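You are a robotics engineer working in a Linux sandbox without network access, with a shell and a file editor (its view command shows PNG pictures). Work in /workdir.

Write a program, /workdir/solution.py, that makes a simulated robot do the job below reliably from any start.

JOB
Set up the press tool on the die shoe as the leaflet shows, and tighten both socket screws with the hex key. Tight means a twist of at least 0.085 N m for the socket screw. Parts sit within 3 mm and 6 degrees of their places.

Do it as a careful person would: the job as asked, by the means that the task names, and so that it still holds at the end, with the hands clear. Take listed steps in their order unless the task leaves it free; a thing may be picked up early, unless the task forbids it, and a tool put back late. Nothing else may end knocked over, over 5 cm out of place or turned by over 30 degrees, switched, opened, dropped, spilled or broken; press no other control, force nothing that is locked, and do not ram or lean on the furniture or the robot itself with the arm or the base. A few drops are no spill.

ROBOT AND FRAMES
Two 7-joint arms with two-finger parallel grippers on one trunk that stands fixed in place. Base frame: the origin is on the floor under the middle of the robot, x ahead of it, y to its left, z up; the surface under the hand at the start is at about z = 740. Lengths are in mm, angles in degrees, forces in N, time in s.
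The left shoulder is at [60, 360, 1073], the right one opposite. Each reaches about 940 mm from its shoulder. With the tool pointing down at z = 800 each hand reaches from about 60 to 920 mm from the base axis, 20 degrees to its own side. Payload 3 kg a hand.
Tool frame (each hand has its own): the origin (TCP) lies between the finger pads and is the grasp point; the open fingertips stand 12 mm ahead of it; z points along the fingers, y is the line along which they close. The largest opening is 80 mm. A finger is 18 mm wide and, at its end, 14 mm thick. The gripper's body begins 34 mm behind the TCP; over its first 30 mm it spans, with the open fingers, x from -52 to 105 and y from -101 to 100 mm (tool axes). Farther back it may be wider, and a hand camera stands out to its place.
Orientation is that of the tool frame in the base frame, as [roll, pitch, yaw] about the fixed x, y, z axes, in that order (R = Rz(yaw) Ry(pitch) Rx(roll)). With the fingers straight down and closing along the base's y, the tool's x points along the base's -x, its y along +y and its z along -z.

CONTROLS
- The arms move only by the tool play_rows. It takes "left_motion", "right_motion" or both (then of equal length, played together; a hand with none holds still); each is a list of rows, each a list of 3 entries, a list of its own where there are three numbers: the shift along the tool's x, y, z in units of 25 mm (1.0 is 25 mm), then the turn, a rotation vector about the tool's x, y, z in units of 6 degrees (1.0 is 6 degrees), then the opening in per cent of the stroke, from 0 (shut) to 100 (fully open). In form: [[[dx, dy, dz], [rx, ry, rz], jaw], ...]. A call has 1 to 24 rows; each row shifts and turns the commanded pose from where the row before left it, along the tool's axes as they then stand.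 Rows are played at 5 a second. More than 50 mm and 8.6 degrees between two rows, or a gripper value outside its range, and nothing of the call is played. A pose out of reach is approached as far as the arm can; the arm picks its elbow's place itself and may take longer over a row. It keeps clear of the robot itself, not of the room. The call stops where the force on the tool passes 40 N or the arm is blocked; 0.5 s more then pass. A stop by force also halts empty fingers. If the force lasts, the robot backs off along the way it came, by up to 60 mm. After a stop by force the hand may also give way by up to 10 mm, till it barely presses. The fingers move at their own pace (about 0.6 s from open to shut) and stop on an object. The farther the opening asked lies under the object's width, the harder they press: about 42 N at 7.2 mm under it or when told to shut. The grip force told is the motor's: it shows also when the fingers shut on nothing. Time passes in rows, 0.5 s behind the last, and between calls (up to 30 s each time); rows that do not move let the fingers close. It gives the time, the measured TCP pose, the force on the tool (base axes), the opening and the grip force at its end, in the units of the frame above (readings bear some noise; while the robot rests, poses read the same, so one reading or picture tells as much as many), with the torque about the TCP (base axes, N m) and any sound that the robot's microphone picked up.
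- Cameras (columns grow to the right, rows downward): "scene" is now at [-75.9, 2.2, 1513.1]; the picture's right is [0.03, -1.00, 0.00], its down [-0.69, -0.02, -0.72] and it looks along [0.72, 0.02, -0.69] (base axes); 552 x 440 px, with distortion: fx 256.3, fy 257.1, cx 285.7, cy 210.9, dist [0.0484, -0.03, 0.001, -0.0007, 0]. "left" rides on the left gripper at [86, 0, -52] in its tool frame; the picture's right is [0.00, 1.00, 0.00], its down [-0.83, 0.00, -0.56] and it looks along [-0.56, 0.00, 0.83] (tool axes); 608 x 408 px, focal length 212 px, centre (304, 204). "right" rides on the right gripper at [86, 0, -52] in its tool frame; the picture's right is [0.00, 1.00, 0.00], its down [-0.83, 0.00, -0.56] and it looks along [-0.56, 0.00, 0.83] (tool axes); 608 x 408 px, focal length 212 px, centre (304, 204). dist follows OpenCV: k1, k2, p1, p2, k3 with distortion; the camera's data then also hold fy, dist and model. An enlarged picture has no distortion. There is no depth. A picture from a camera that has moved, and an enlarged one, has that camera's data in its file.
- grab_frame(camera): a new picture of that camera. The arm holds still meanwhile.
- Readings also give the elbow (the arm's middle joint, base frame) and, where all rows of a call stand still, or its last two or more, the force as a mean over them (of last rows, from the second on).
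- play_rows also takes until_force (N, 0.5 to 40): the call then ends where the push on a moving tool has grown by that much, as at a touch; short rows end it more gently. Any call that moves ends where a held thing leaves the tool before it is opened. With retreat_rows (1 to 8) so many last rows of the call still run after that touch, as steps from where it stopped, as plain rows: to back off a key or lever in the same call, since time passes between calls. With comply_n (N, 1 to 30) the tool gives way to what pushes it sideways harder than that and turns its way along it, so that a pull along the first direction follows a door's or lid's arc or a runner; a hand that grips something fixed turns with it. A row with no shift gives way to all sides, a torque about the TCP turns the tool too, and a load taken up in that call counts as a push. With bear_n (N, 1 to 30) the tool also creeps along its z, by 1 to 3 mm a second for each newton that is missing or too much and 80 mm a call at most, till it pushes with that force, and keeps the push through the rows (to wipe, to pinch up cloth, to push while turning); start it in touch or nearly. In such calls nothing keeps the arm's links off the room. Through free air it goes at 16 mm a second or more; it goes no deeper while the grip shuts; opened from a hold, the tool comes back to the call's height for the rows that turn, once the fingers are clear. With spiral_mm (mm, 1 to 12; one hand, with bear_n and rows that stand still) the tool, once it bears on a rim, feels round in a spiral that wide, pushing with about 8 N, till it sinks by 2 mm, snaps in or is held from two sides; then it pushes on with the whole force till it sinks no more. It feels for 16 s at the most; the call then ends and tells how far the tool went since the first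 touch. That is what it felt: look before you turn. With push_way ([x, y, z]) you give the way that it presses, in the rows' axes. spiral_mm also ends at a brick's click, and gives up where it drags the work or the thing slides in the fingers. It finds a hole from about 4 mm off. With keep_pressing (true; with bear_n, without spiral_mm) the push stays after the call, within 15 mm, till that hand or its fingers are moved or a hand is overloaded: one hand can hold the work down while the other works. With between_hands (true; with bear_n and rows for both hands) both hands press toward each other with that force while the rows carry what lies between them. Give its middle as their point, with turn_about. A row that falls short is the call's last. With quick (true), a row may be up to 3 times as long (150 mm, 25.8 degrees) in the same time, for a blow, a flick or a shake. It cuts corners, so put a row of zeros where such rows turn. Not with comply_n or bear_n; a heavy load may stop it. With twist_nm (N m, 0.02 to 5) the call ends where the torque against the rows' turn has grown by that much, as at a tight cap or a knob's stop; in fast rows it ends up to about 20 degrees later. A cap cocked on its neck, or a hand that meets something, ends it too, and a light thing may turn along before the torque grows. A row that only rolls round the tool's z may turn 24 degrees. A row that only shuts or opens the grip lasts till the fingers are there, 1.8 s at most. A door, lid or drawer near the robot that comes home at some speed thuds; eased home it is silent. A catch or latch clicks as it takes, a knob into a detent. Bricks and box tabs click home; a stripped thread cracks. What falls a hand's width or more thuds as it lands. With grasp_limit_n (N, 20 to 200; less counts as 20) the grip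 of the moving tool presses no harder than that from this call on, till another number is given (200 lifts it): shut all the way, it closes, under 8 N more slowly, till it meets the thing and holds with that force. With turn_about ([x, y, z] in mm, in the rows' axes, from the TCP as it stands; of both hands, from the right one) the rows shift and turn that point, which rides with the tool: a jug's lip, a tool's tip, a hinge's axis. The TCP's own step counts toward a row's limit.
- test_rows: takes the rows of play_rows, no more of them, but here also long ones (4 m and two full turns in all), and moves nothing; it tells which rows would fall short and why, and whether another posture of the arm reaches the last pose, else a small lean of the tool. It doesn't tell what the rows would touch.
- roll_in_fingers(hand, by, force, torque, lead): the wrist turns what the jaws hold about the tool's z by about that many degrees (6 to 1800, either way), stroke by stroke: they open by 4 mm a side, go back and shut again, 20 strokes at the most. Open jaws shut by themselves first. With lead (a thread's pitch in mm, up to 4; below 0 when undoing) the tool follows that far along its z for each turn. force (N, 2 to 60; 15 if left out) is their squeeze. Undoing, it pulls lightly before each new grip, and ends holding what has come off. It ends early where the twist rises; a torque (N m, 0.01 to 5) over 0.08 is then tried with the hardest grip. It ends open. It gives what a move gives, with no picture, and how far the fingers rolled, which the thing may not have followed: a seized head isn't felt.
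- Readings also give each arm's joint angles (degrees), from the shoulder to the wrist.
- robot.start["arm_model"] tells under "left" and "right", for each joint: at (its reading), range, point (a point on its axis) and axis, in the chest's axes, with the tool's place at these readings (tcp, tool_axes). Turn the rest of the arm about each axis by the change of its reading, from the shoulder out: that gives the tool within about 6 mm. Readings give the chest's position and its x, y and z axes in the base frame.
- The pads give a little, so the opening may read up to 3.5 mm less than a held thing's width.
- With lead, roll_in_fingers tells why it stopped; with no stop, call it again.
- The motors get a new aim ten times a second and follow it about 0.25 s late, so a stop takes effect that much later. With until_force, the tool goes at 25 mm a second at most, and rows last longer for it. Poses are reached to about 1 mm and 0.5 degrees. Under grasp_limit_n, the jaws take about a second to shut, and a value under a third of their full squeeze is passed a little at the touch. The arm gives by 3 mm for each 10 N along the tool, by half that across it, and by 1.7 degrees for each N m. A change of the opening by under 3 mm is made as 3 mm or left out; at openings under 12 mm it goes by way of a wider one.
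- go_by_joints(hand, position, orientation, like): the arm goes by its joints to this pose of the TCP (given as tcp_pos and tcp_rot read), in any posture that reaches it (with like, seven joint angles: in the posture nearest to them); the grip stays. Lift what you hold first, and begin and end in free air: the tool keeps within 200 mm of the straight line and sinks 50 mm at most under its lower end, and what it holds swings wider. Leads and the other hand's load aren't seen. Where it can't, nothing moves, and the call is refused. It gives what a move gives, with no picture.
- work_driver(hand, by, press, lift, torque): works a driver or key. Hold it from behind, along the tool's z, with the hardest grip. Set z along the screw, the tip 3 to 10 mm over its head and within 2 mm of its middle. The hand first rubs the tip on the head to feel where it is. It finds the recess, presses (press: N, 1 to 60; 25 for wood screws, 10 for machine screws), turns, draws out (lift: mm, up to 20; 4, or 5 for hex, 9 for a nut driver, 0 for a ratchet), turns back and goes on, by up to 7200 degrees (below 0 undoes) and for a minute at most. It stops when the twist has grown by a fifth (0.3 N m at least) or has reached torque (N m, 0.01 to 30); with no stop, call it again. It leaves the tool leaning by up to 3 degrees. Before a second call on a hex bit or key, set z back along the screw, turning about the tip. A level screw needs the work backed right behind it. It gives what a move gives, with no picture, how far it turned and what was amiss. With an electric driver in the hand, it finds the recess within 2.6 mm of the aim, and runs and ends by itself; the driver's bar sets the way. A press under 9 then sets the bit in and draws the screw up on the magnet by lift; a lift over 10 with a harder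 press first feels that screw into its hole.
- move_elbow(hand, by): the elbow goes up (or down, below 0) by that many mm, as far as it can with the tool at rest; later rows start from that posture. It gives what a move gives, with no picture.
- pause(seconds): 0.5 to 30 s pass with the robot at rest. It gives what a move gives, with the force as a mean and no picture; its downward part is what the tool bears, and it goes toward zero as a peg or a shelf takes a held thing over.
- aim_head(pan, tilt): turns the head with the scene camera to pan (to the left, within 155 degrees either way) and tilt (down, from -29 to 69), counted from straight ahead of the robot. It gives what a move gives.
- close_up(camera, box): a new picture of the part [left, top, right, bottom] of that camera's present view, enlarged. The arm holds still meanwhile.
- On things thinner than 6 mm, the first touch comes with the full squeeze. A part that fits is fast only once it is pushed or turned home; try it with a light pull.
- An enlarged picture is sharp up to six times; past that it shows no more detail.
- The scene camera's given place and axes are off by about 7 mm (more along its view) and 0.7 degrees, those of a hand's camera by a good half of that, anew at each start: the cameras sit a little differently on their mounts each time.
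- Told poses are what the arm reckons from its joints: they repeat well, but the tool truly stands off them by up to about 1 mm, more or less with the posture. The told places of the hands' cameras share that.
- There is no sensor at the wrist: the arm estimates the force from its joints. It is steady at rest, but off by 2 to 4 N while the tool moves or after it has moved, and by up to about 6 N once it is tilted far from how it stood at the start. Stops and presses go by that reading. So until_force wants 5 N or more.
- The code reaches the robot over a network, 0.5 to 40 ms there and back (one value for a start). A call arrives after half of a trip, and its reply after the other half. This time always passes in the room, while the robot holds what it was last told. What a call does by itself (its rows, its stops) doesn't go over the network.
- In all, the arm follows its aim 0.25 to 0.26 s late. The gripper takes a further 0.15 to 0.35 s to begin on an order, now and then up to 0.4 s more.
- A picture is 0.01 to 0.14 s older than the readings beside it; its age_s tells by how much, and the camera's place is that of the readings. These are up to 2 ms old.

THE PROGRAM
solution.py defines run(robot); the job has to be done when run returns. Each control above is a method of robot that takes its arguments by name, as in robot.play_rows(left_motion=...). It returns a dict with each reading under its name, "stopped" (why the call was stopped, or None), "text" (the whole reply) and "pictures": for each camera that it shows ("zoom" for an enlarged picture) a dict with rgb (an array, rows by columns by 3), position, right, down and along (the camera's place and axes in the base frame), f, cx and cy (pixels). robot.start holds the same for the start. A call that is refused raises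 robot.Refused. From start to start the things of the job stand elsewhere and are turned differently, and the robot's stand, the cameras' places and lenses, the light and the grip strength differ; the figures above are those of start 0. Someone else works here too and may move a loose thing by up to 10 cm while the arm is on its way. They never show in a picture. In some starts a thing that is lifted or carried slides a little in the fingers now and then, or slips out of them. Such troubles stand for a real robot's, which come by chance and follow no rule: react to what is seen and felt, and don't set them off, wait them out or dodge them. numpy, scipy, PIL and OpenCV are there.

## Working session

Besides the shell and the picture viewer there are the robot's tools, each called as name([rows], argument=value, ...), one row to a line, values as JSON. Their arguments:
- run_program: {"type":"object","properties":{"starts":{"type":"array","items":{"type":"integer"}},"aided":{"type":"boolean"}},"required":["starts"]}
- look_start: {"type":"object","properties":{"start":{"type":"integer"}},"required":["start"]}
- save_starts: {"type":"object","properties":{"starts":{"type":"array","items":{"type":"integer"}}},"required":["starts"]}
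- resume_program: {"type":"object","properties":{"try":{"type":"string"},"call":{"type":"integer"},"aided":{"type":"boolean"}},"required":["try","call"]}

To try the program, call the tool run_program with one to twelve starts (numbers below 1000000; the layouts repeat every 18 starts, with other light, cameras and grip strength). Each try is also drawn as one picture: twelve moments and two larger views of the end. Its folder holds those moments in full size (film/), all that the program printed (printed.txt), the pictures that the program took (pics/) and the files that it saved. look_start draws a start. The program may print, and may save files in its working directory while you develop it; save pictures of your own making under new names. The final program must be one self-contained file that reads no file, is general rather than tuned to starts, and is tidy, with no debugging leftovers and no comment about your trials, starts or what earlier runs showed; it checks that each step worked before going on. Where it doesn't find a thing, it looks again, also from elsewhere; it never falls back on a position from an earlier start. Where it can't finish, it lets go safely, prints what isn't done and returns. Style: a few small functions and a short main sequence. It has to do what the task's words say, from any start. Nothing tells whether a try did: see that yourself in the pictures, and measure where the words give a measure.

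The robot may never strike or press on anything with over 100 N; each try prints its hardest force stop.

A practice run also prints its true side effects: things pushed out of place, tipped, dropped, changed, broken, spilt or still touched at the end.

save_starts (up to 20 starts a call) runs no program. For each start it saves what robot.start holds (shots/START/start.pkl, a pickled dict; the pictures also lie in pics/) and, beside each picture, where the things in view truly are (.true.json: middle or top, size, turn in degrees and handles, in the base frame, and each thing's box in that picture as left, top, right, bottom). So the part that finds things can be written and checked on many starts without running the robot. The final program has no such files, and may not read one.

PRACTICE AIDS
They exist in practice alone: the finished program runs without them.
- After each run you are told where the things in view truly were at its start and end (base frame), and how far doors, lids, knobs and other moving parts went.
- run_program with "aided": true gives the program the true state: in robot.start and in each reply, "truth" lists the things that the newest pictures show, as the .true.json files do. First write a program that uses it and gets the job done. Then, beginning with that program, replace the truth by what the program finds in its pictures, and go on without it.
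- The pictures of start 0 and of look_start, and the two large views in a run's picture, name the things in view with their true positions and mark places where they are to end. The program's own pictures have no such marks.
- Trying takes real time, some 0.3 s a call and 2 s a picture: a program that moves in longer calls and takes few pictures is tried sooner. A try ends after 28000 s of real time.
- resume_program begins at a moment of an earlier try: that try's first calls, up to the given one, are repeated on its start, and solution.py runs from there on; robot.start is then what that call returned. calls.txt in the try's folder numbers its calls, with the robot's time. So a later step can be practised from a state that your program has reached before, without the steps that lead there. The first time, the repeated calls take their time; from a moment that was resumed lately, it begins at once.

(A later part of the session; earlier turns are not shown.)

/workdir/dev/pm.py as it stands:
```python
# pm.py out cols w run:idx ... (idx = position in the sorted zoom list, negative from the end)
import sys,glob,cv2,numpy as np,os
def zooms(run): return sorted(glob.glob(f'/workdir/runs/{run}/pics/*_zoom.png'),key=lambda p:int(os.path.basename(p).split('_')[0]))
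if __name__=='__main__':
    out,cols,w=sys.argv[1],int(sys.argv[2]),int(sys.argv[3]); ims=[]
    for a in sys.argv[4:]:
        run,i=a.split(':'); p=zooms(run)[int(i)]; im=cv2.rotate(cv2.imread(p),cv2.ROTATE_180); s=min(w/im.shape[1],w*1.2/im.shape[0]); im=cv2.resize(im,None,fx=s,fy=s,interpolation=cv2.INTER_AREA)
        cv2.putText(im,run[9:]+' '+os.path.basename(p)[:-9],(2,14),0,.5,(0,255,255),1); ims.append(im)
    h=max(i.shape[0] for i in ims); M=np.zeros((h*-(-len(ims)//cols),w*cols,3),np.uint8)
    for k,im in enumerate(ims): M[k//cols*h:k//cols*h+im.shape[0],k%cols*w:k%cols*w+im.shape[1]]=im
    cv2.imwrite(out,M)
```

run_program(starts=[724,725,726,727,728,729,731,732,737,740])

```text
start 724: the program ran to its end; ended at 1386 s after 810 calls; force stops 0; side effects: none; picture: runs/069_start724/film.png
truly, at the start (base frame, mm): large die button middle [444.0, -333.0, 778.0], turned -13.0 degrees; large punch middle [511.0, -358.0, 771.0], turned -90.0 degrees; small die button middle [584.0, -241.0, 778.0], turned 180.0 degrees; small punch middle [511.0, -248.0, 771.0], turned -90.0 degrees; small die button middle [550.0, -386.0, 778.0], turned -50.0 degrees; small punch middle [511.0, -303.0, 771.0], turned -90.0 degrees; guide pillar middle [667.0, -303.0, 800.0], turned -90.0 degrees; gauge pin middle [433.0, -413.0, 764.0], turned -90.0 degrees; die spring middle [630.0, -267.0, 781.0], turned 94.0 degrees; guide pillar middle [667.0, -358.0, 800.0], turned -90.0 degrees; gauge pin middle [511.0, -413.0, 764.0], turned -90.0 degrees; die spring middle [622.0, -361.0, 781.0], turned 95.0 degrees; stripper plate middle [553.0, 160.0, 764.0], turned -90.0 degrees; punch plate middle [468.0, 160.0, 767.0], turned -90.0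 degrees; shank plate middle [638.0, 160.0, 778.0], turned -90.0 degrees; socket screw middle [589.0, -358.0, 766.0], turned -90.0 degrees
truly, at the end (base frame, mm): large die button middle [588.0, -80.0, 766.0], turned -13.0 degrees; large punch middle [588.0, -79.0, 806.0], turned -91.0 degrees; small die button middle [588.0, -54.0, 766.0], turned -179.0 degrees; small punch middle [588.0, -105.0, 806.0], turned -92.0 degrees; small die button middle [588.0, -106.0, 766.0], turned -60.0 degrees; small punch middle [589.0, -53.0, 806.0], turned -91.0 degrees; guide pillar middle [587.0, -137.0, 800.0], turned -86.0 degrees; gauge pin middle [628.0, -35.0, 773.0], turned 180.0 degrees; die spring middle [588.0, -137.0, 798.0], turned 95.0 degrees; guide pillar middle [589.0, -21.0, 800.0], turned -85.0 degrees; gauge pin middle [628.0, -125.0, 773.0], turned 180.0 degrees; die spring middle [588.0, -21.0, 798.0], turned 95.0 degrees; stripper plate middle [588.0, -79.0, 781.0], turned -90.0 degrees; punch plate middle [588.0, -79.0, 818.0], turned -91.0 degrees; shank plate middle [588.0, -79.0, 848.0], turned -92.0 degrees; socket screw middle [589.0, -38.0, 830.0], turned -171.0 degrees
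The press tool is set up and both screws are tight.

start 725: the program ran to its end; ended at 1771 s after 1047 calls; force stops 0; side effects: none; picture: runs/069_start725/film.png
truly, at the start (base frame, mm): large die button middle [716.0, -260.0, 778.0], turned 93.0 degrees; large punch middle [611.0, -308.0, 771.0], turned -90.0 degrees; small die button middle [646.0, -354.0, 778.0], turned 31.0 degrees; small punch middle [611.0, -198.0, 771.0], turned -90.0 degrees; small die button middle [565.0, -235.0, 778.0], turned 45.0 degrees; small punch middle [611.0, -253.0, 771.0], turned -90.0 degrees; guide pillar middle [767.0, -253.0, 800.0], turned -90.0 degrees; gauge pin middle [533.0, -363.0, 764.0], turned -90.0 degrees; die spring middle [755.0, -209.0, 781.0], turned -129.0 degrees; guide pillar middle [767.0, -308.0, 800.0], turned -90.0 degrees; gauge pin middle [611.0, -363.0, 764.0], turned -90.0 degrees; die spring middle [663.0, -207.0, 781.0], turned 84.0 degrees; stripper plate middle [653.0, 210.0, 764.0], turned -90.0 degrees; punch plate middle [568.0, 210.0, 767.0], turned -90.0 degrees; shank plate middle [738.0, 210.0, 778.0], turned -90.0 degrees; socket screw middle [689.0, -308.0, 766.0], turned -90.0 degrees
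truly, at the end (base frame, mm): large die button middle [688.0, -30.0, 766.0], turned 14.0 degrees; large punch middle [688.0, -30.0, 806.0], turned -91.0 degrees; small die button middle [688.0, -4.0, 766.0], turned 13.0 degrees; small punch middle [687.0, -56.0, 806.0], turned -88.0 degrees; small die button middle [688.0, -56.0, 766.0], turned 45.0 degrees; small punch middle [689.0, -4.0, 806.0], turned -93.0 degrees; guide pillar middle [689.0, 28.0, 800.0], turned -94.0 degrees; gauge pin middle [728.0, -75.0, 773.0], turned 179.0 degrees; die spring middle [687.0, -88.0, 798.0], turned -130.0 degrees; guide pillar middle [687.0, -88.0, 800.0], turned -99.0 degrees; gauge pin middle [728.0, 15.0, 773.0], turned 180.0 degrees; die spring middle [689.0, 28.0, 798.0], turned 82.0 degrees; stripper plate middle [688.0, -30.0, 780.0], turned -90.0 degrees; punch plate middle [688.0, -30.0, 818.0], turned -92.0 degrees; shank plate middle [688.0, -30.0, 848.0], turned -91.0 degrees; socket screw middle [687.0, -71.0, 830.0], turned 173.0 degrees
shank plate: the shank plate does not go in; looking again
The press tool is set up and both screws are tight.

start 726: the program ran to its end; ended at 2068 s after 1150 calls; force stops 0; side effects: none; picture: runs/069_start726/film.png
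truly, at the start (base frame, mm): large die button middle [589.0, -265.0, 778.0], turned -166.0 degrees; large punch middle [661.0, -258.0, 771.0], turned -90.0 degrees; small die button middle [782.0, -163.0, 778.0], turned -42.0 degrees; small punch middle [661.0, -148.0, 771.0], turned -90.0 degrees; small die button middle [620.0, -214.0, 778.0], turned -34.0 degrees; small punch middle [661.0, -203.0, 771.0], turned -90.0 degrees; guide pillar middle [817.0, -203.0, 800.0], turned -90.0 degrees; gauge pin middle [583.0, -313.0, 764.0], turned -90.0 degrees; die spring middle [731.0, -222.0, 781.0], turned 96.0 degrees; guide pillar middle [817.0, -258.0, 800.0], turned -90.0 degrees; gauge pin middle [661.0, -313.0, 764.0], turned -90.0 degrees; die spring middle [587.0, -157.0, 781.0], turned -75.0 degrees; stripper plate middle [703.0, 260.0, 764.0], turned -90.0 degrees; punch plate middle [618.0, 260.0, 767.0], turned -90.0 degrees; shank plate middle [788.0, 260.0, 778.0], turned -90.0 degrees; socket screw middle [739.0, -258.0, 766.0], turned -90.0 degrees
truly, at the end (base frame, mm): large die button middle [738.0, 20.0, 766.0], turned -171.0 degrees; large punch middle [738.0, 20.0, 806.0], turned -89.0 degrees; small die button middle [738.0, -6.0, 766.0], turned 43.0 degrees; small punch middle [739.0, 46.0, 806.0], turned -85.0 degrees; small die button middle [738.0, 46.0, 766.0], turned 152.0 degrees; small punch middle [737.0, -6.0, 806.0], turned -89.0 degrees; guide pillar middle [737.0, -38.0, 800.0], turned -79.0 degrees; gauge pin middle [778.0, 65.0, 773.0], turned -90.0 degrees; die spring middle [737.0, -38.0, 798.0], turned 98.0 degrees; guide pillar middle [739.0, 78.0, 800.0], turned -79.0 degrees; gauge pin middle [778.0, -25.0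, 773.0], turned -179.0 degrees; die spring middle [739.0, 78.0, 798.0], turned -66.0 degrees; stripper plate middle [738.0, 20.0, 781.0], turned -91.0 degrees; punch plate middle [738.0, 20.0, 818.0], turned -92.0 degrees; shank plate middle [738.0, 20.0, 848.0], turned -92.0 degrees; socket screw middle [737.0, -21.0, 830.0], turned -150.0 degrees
small die button: it slipped out of the fingers; looking again
small die button: it slipped out of the fingers; looking again
small die button: it slipped out of the fingers; looking again
large die button: it slipped out of the fingers; looking again
shank plate: the shank plate does not go in; looking again
The press tool is set up and both screws are tight.

start 727: the program ran to its end; ended at 1827 s after 1004 calls; force stops 0; side effects: none; picture: runs/069_start727/film.png
truly, at the start (base frame, mm): large die button middle [768.0, -167.0, 778.0], turned -31.0 degrees; large punch middle [661.0, -258.0, 771.0], turned -90.0 degrees; small die button middle [699.0, -179.0, 778.0], turned -143.0 degrees; small punch middle [661.0, -148.0, 771.0], turned -90.0 degrees; small die button middle [587.0, -152.0, 778.0], turned -56.0 degrees; small punch middle [661.0, -203.0, 771.0], turned -90.0 degrees; guide pillar middle [817.0, -203.0, 800.0], turned -90.0 degrees; gauge pin middle [583.0, -313.0, 764.0], turned -90.0 degrees; die spring middle [775.0, -269.0, 781.0], turned 18.0 degrees; guide pillar middle [817.0, -258.0, 800.0], turned -90.0 degrees; gauge pin middle [661.0, -313.0, 764.0], turned -90.0 degrees; die spring middle [845.0, -130.0, 781.0], turned -32.0 degrees; stripper plate middle [703.0, 260.0, 764.0], turned -90.0 degrees; punch plate middle [618.0, 260.0, 767.0], turned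 -90.0 degrees; shank plate middle [788.0, 260.0, 778.0], turned -90.0 degrees; socket screw middle [739.0, -258.0, 766.0], turned -90.0 degrees
truly, at the end (base frame, mm): large die button middle [738.0, 20.0, 766.0], turned -45.0 degrees; large punch middle [738.0, 21.0, 806.0], turned -91.0 degrees; small die button middle [738.0, -6.0, 766.0], turned -141.0 degrees; small punch middle [738.0, 47.0, 806.0], turned -90.0 degrees; small die button middle [738.0, 46.0, 766.0], turned -55.0 degrees; small punch middle [737.0, -5.0, 806.0], turned -100.0 degrees; guide pillar middle [737.0, -37.0, 800.0], turned -89.0 degrees; die spring middle [739.0, 78.0, 798.0], turned 22.0 degrees; guide pillar middle [739.0, 79.0, 800.0], turned -85.0 degrees; gauge pin middle [778.0, -25.0, 773.0], turned 165.0 degrees; die spring middle [737.0, -38.0, 798.0], turned 56.0 degrees; stripper plate middle [738.0, 21.0, 780.0], turned -91.0 degrees; punch plate middle [738.0, 21.0, 818.0], turned -91.0 degrees; shank plate middle [738.0, 21.0, 848.0], turned -91.0 degrees; socket screw middle [737.0, -20.0, 830.0], turned -122.0 degrees; socket screw middle [739.0, 62.0, 830.0], turned -12.0 degrees
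large die button: it slipped out of the fingers; looking again
gauge pin: it slipped out of the fingers; looking again
gauge pin: it slipped out of the fingers; looking again
socket screw: it slipped out of the fingers; looking again
socket screw: the fingers did not get the socket screw; looking again
The press tool is set up and both screws are tight.

start 728: the program ran to its end; ended at 1397 s after 807 calls; force stops 0; side effects: none; picture: runs/069_start728/film.png
truly, at the start (base frame, mm): large die button middle [679.0, -222.0, 778.0], turned 167.0 degrees; large punch middle [611.0, -258.0, 771.0], turned -90.0 degrees; small die button middle [570.0, -200.0, 778.0], turned 40.0 degrees; small punch middle [611.0, -148.0, 771.0], turned -90.0 degrees; small die button middle [532.0, -156.0, 778.0], turned 143.0 degrees; small punch middle [611.0, -203.0, 771.0], turned -90.0 degrees; guide pillar middle [767.0, -203.0, 800.0], turned -90.0 degrees; gauge pin middle [533.0, -313.0, 764.0], turned -90.0 degrees; die spring middle [668.0, -173.0, 781.0], turned 178.0 degrees; guide pillar middle [767.0, -258.0, 800.0], turned -90.0 degrees; gauge pin middle [611.0, -313.0, 764.0], turned -90.0 degrees; die spring middle [536.0, -267.0, 781.0], turned 140.0 degrees; stripper plate middle [653.0, 260.0, 764.0], turned -90.0 degrees; punch plate middle [568.0, 260.0, 767.0], turned -90.0 degrees; shank plate middle [738.0, 260.0, 778.0], turned -90.0 degrees; socket screw middle [689.0, -258.0, 766.0], turned -90.0 degrees
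truly, at the end (base frame, mm): large die button middle [688.0, 20.0, 766.0], turned -110.0 degrees; large punch middle [688.0, 21.0, 806.0], turned -92.0 degrees; small die button middle [688.0, -6.0, 766.0], turned 6.0 degrees; small punch middle [688.0, -5.0, 806.0], turned -91.0 degrees; small die button middle [688.0, 46.0, 766.0], turned 141.0 degrees; small punch middle [688.0, 47.0, 806.0], turned -90.0 degrees; guide pillar middle [687.0, -37.0, 800.0], turned -93.0 degrees; die spring middle [687.0, -37.0, 798.0], turned 177.0 degrees; guide pillar middle [689.0, 79.0, 800.0], turned -91.0 degrees; die spring middle [688.0, 79.0, 798.0], turned 140.0 degrees; stripper plate middle [688.0, 21.0, 780.0], turned -90.0 degrees; punch plate middle [688.0, 21.0, 818.0], turned -91.0 degrees; shank plate middle [688.0, 21.0, 848.0], turned -91.0 degrees; socket screw middle [687.0, -20.0, 830.0], turned -144.0 degrees; socket screw middle [689.0, 62.0, 830.0], turned 146.0 degrees; spindle washer middle [538.0, 460.0, 763.0], turned -90.0 degrees
The press tool is set up and both screws are tight.

start 729: the program ran to its end; ended at 1629 s after 909 calls; force stops 0; side effects: none; picture: runs/069_start729/film.png
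truly, at the start (base frame, mm): large die button middle [469.0, -263.0, 778.0], turned 180.0 degrees; large punch middle [561.0, -358.0, 771.0], turned -90.0 degrees; small die button middle [658.0, -258.0, 778.0], turned 126.0 degrees; small punch middle [561.0, -248.0, 771.0], turned -90.0 degrees; small die button middle [515.0, -280.0, 778.0], turned -20.0 degrees; small punch middle [561.0, -303.0, 771.0], turned -90.0 degrees; guide pillar middle [717.0, -303.0, 800.0], turned -90.0 degrees; gauge pin middle [483.0, -413.0, 764.0], turned -90.0 degrees; die spring middle [657.0, -298.0, 781.0], turned -169.0 degrees; guide pillar middle [717.0, -358.0, 800.0], turned -90.0 degrees; gauge pin middle [561.0, -413.0, 764.0], turned -90.0 degrees; die spring middle [499.0, -367.0, 781.0], turned -168.0 degrees; stripper plate middle [603.0, 160.0, 764.0], turned -90.0 degrees; punch plate middle [518.0, 160.0, 767.0], turned -90.0 degrees; shank plate middle [688.0, 160.0, 778.0], turned -90.0 degrees; socket screw middle [639.0, -358.0, 766.0], turned -90.0 degrees
truly, at the end (base frame, mm): large die button middle [638.0, -80.0, 766.0], turned 179.0 degrees; large punch middle [638.0, -81.0, 806.0], turned -91.0 degrees; small die button middle [638.0, -106.0, 766.0], turned 126.0 degrees; small punch middle [638.0, -55.0, 806.0], turned -90.0 degrees; small die button middle [638.0, -54.0, 766.0], turned -11.0 degrees; small punch middle [638.0, -107.0, 806.0], turned -91.0 degrees; guide pillar middle [638.0, -138.0, 800.0], turned -79.0 degrees; gauge pin middle [678.0, -35.0, 773.0], turned 180.0 degrees; die spring middle [638.0, -22.0, 798.0], turned -169.0 degrees; guide pillar middle [638.0, -22.0, 800.0], turned -102.0 degrees; gauge pin middle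 [678.0, -125.0, 773.0], turned -180.0 degrees; die spring middle [638.0, -138.0, 798.0], turned -168.0 degrees; stripper plate middle [638.0, -81.0, 780.0], turned -90.0 degrees; punch plate middle [638.0, -81.0, 818.0], turned -91.0 degrees; shank plate middle [637.0, -81.0, 848.0], turned -90.0 degrees; socket screw middle [638.0, -40.0, 830.0], turned -116.0 degrees
guide pillar: it slipped out of the fingers; looking again
socket screw: it slipped out of the fingers; looking again
hex key: it slipped out of the fingers; trying again
The press tool is set up and both screws are tight.

start 731: the program ran to its end; ended at 1661 s after 937 calls; force stops 0; side effects: none; picture: runs/069_start731/film.png
truly, at the start (base frame, mm): large die button middle [605.0, -239.0, 778.0], turned -67.0 degrees; large punch middle [661.0, -258.0, 771.0], turned -90.0 degrees; small die button middle [589.0, -177.0, 778.0], turned -39.0 degrees; small punch middle [661.0, -148.0, 771.0], turned -90.0 degrees; small die button middle [631.0, -151.0, 778.0], turned -91.0 degrees; small punch middle [661.0, -203.0, 771.0], turned -90.0 degrees; guide pillar middle [817.0, -203.0, 800.0], turned -90.0 degrees; die spring middle [716.0, -198.0, 781.0], turned 152.0 degrees; guide pillar middle [817.0, -258.0, 800.0], turned -90.0 degrees; die spring middle [775.0, -174.0, 781.0], turned -14.0 degrees; stripper plate middle [703.0, 260.0, 764.0], turned -90.0 degrees; punch plate middle [618.0, 260.0, 767.0], turned -90.0 degrees; shank plate middle [788.0, 260.0, 778.0], turned -90.0 degrees; socket screw middle [739.0, -258.0, 766.0], turned -90.0 degrees; socket screw middle [739.0, -313.0, 766.0], turned -90.0 degrees; spindle washer middle [588.0, 460.0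, 763.0], turned -90.0 degrees
truly, at the end (base frame, mm): large die button middle [738.0, 20.0, 766.0], turned -71.0 degrees; large punch middle [738.0, 21.0, 806.0], turned -90.0 degrees; small die button middle [738.0, -6.0, 766.0], turned -43.0 degrees; small punch middle [738.0, -5.0, 806.0], turned -90.0 degrees; small die button middle [738.0, 46.0, 766.0], turned -45.0 degrees; small punch middle [738.0, 47.0, 806.0], turned -84.0 degrees; guide pillar middle [737.0, -38.0, 800.0], turned -90.0 degrees; gauge pin middle [778.0, -25.0, 773.0], turned 180.0 degrees; die spring middle [738.0, -37.0, 798.0], turned -113.0 degrees; guide pillar middle [739.0, 79.0, 800.0], turned -90.0 degrees; die spring middle [739.0, 79.0, 798.0], turned -68.0 degrees; stripper plate middle [738.0, 20.0, 780.0], turned -91.0 degrees; punch plate middle [738.0, 21.0, 818.0], turned -91.0 degrees; shank plate middle [738.0, 20.0, 848.0], turned -91.0 degrees; socket screw middle [738.0, -20.0, 830.0], turned -117.0 degrees; socket screw middle [739.0, 62.0, 830.0], turned 145.0 degrees
small punch: it slipped out of the fingers; looking again
small punch: it slipped out of the fingers; looking again
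large punch: it slipped out of the fingers; looking again
The press tool is set up and both screws are tight.

start 732: the program ran to its end; ended at 1508 s after 885 calls; force stops 0; side effects: none; picture: runs/069_start732/film.png
truly, at the start (base frame, mm): large die button middle [652.0, -233.0, 778.0], turned 47.0 degrees; large punch middle [611.0, -208.0, 771.0], turned -90.0 degrees; small die button middle [571.0, -110.0, 778.0], turned 145.0 degrees; small punch middle [611.0, -98.0, 771.0], turned -90.0 degrees; small die button middle [651.0, -120.0, 778.0], turned -86.0 degrees; small punch middle [611.0, -153.0, 771.0], turned -90.0 degrees; guide pillar middle [767.0, -153.0, 800.0], turned -90.0 degrees; gauge pin middle [533.0, -263.0, 764.0], turned -90.0 degrees; die spring middle [711.0, -119.0, 781.0], turned -146.0 degrees; guide pillar middle [767.0, -208.0, 800.0], turned -90.0 degrees; gauge pin middle [611.0, -263.0, 764.0], turned -90.0 degrees; die spring middle [650.0, -160.0, 781.0], turned -83.0 degrees; stripper plate middle [653.0, 310.0, 764.0], turned -90.0 degrees; punch plate middle [568.0, 310.0, 767.0], turned -90.0 degrees; shank plate middle [738.0, 310.0, 778.0], turned -90.0 degrees; socket screw middle [689.0, -208.0, 766.0], turned -90.0 degrees
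truly, at the end (base frame, mm): large die button middle [688.0, 70.0, 766.0], turned 42.0 degrees; large punch middle [688.0, 71.0, 806.0], turned -91.0 degrees; small die button middle [688.0, 44.0, 766.0], turned 165.0 degrees; small punch middle [689.0, 97.0, 806.0], turned -91.0 degrees; small die button middle [688.0, 96.0, 766.0], turned -85.0 degrees; small punch middle [688.0, 45.0, 806.0], turned -91.0 degrees; guide pillar middle [688.0, 13.0, 800.0], turned -91.0 degrees; die spring middle [688.0, 12.0, 798.0], turned -147.0 degrees; guide pillar middle [689.0, 129.0, 800.0], turned -79.0 degrees; die spring middle [689.0, 128.0, 798.0], turned -113.0 degrees; stripper plate middle [688.0, 71.0, 780.0], turned -91.0 degrees; punch plate middle [688.0, 71.0, 818.0], turned -91.0 degrees; shank plate middle [689.0, 71.0, 848.0], turned -91.0 degrees; socket screw middle [688.0, 30.0, 830.0], turned -165.0 degrees; socket screw middle [689.0, 112.0, 830.0], turned -175.0 degrees; spindle washer middle [538.0, 510.0, 763.0], turned -90.0 degrees
gauge pin: it slipped out of the fingers; looking again
The press tool is set up and both screws are tight.

start 737: the program ran to its end; ended at 2179 s after 1193 calls; force stops 0; side effects: none; picture: runs/069_start737/film.png
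truly, at the start (base frame, mm): large die button middle [605.0, -158.0, 778.0], turned -90.0 degrees; large punch middle [661.0, -208.0, 771.0], turned -90.0 degrees; small die button middle [699.0, -193.0, 778.0], turned 134.0 degrees; small punch middle [661.0, -98.0, 771.0], turned -90.0 degrees; small die button middle [763.0, -179.0, 778.0], turned -3.0 degrees; small punch middle [661.0, -153.0, 771.0], turned -90.0 degrees; guide pillar middle [817.0, -153.0, 800.0], turned -90.0 degrees; gauge pin middle [583.0, -263.0, 764.0], turned -90.0 degrees; die spring middle [792.0, -93.0, 781.0], turned 9.0 degrees; guide pillar middle [817.0, -208.0, 800.0], turned -90.0 degrees; gauge pin middle [661.0, -263.0, 764.0], turned -90.0 degrees; die spring middle [616.0, -111.0, 781.0], turned -175.0 degrees; stripper plate middle [703.0, 310.0, 764.0], turned -90.0 degrees; punch plate middle [618.0, 310.0, 767.0], turned -90.0 degrees; shank plate middle [788.0, 310.0, 778.0], turned -90.0 degrees; socket screw middle [739.0, -208.0, 766.0], turned -90.0 degrees
truly, at the end (base frame, mm): large die button middle [738.0, 70.0, 766.0], turned -89.0 degrees; large punch middle [738.0, 70.0, 806.0], turned -92.0 degrees; small die button middle [738.0, 96.0, 766.0], turned 45.0 degrees; small punch middle [737.0, 44.0, 806.0], turned -93.0 degrees; small die button middle [738.0, 44.0, 766.0], turned 162.0 degrees; small punch middle [739.0, 96.0, 806.0], turned -92.0 degrees; guide pillar middle [737.0, 12.0, 800.0], turned -101.0 degrees; die spring middle [737.0, 12.0, 798.0], turned 13.0 degrees; guide pillar middle [739.0, 128.0, 800.0], turned 101.0 degrees; die spring middle [739.0, 128.0, 798.0], turned 179.0 degrees; stripper plate middle [738.0, 70.0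, 780.0], turned -91.0 degrees; punch plate middle [738.0, 70.0, 818.0], turned -92.0 degrees; shank plate middle [738.0, 69.0, 848.0], turned -92.0 degrees; socket screw middle [737.0, 29.0, 830.0], turned -177.0 degrees; socket screw middle [739.0, 111.0, 830.0], turned -168.0 degrees; spindle washer middle [588.0, 510.0, 763.0], turned -90.0 degrees
small die button: it slipped out of the fingers; looking again
hex key: it slipped out of the fingers; trying again
The press tool is set up and both screws are tight.

start 740: the program ran to its end; ended at 1650 s after 968 calls; force stops 0; side effects: none; picture: runs/069_start740/film.png
truly, at the start (base frame, mm): large die button middle [597.0, -157.0, 778.0], turned -66.0 degrees; large punch middle [661.0, -258.0, 771.0], turned -90.0 degrees; small die button middle [702.0, -276.0, 778.0], turned -172.0 degrees; small punch middle [661.0, -148.0, 771.0], turned -90.0 degrees; small die button middle [589.0, -236.0, 778.0], turned 174.0 degrees; small punch middle [661.0, -203.0, 771.0], turned -90.0 degrees; guide pillar middle [817.0, -203.0, 800.0], turned -90.0 degrees; gauge pin middle [583.0, -313.0, 764.0], turned -90.0 degrees; die spring middle [697.0, -157.0, 781.0], turned -97.0 degrees; guide pillar middle [817.0, -258.0, 800.0], turned -90.0 degrees; gauge pin middle [661.0, -313.0, 764.0], turned -90.0 degrees; die spring middle [702.0, -229.0, 781.0], turned 21.0 degrees; stripper plate middle [703.0, 260.0, 764.0], turned -90.0 degrees; punch plate middle [618.0, 260.0, 767.0], turned -90.0 degrees; shank plate middle [788.0, 260.0, 778.0], turned -90.0 degrees; socket screw middle [739.0, -258.0, 766.0], turned -90.0 degrees
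truly, at the end (base frame, mm): large die button middle [738.0, 20.0, 766.0], turned -69.0 degrees; large punch middle [738.0, 20.0, 806.0], turned -90.0 degrees; small die button middle [738.0, 46.0, 766.0], turned 172.0 degrees; small punch middle [738.0, -6.0, 806.0], turned -91.0 degrees; small die button middle [738.0, -6.0, 766.0], turned 173.0 degrees; small punch middle [738.0, 46.0, 806.0], turned -90.0 degrees; guide pillar middle [739.0, 78.0, 800.0], turned -90.0 degrees; die spring middle [738.0, -38.0, 798.0], turned -113.0 degrees; guide pillar middle [737.0, -38.0, 800.0], turned -91.0 degrees; gauge pin middle [778.0, -25.0, 773.0], turned 151.0 degrees; die spring middle [739.0, 78.0, 798.0], turned 22.0 degrees; stripper plate middle [738.0, 20.0, 780.0], turned -90.0 degrees; punch plate middle [738.0, 20.0, 818.0], turned -91.0 degrees; shank plate middle [738.0, 20.0, 848.0], turned -91.0 degrees; socket screw middle [737.0, -21.0, 830.0], turned -133.0 degrees; socket screw middle [739.0, 61.0, 830.0], turned -175.0 degrees
shank plate: it slipped out of the fingers; looking again
shank plate: the shank plate does not go in; looking again
shank plate: it slipped out of the fingers; looking again
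The press tool is set up and both screws are tight.
```

```bash
cd /workdir; cmp solution.py runs/069_start724/solution.py && echo same; grep -n "note(\|truth\|open(\|pickle" solution.py; grep -n "^import\|^from\|print(" solution.py; python3 dev/pm.py /tmp/m.png 5 320 $(for r in $(ls runs | grep ^069); do echo $r:-1; done); python3 - <<'E'
import cv2,numpy as np,glob
ims=[]
for r in sorted(glob.glob('runs/069_*')):
    im=cv2.imread(r+'/film.png')[730:950,830:1150].copy(); cv2.putText(im,r[-3:],(2,14),0,.5,(0,255,255),1); ims.append(im)
cv2.imwrite('/tmp/m.png',np.vstack([cv2.imread('/tmp/m.png')]+[np.hstack(ims[i:i+5]) for i in (0,5)]))
E
```

```text
same
5:from collections import namedtuple
6:from contextlib import contextmanager, suppress
7:from itertools import product
9:import cv2
10:import numpy as np
11:from scipy import ndimage
12:from scipy.optimize import least_squares
13:from scipy.spatial.transform import Rotation
1044:            print(f'{part.name}: {trouble}; looking again')
1152:                print(f'hex key: {trouble}; trying again')
1169:        print('The press tool is set up and both screws are tight.')
1172:        print(f'Not finished: {trouble}. Steps left: {", ".join(rest) or "none"}.')
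```

View /tmp/m.png

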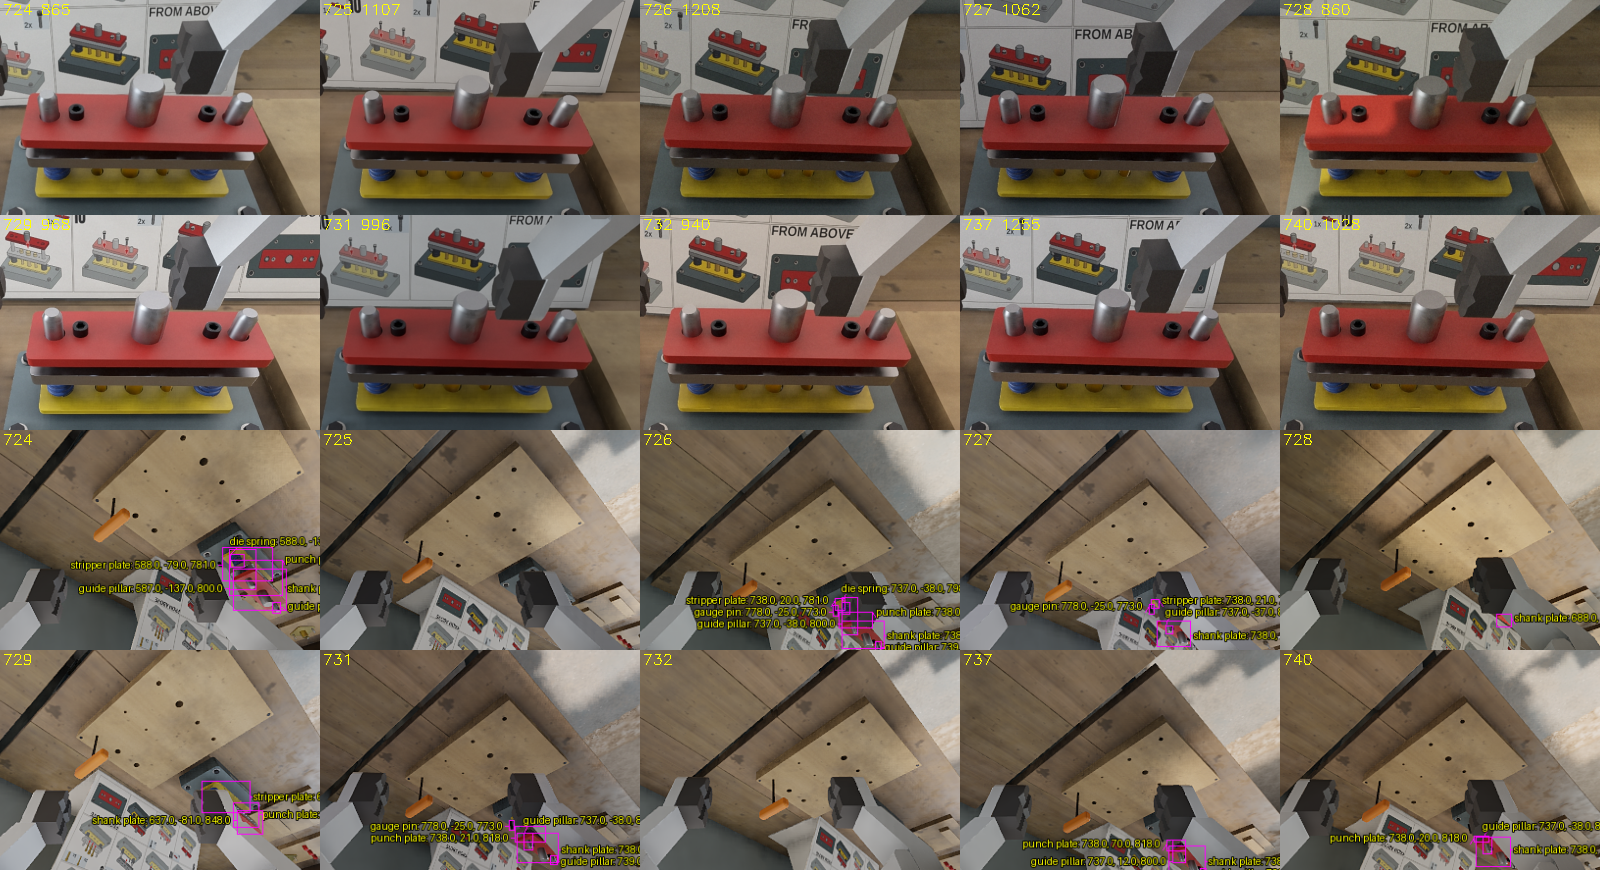

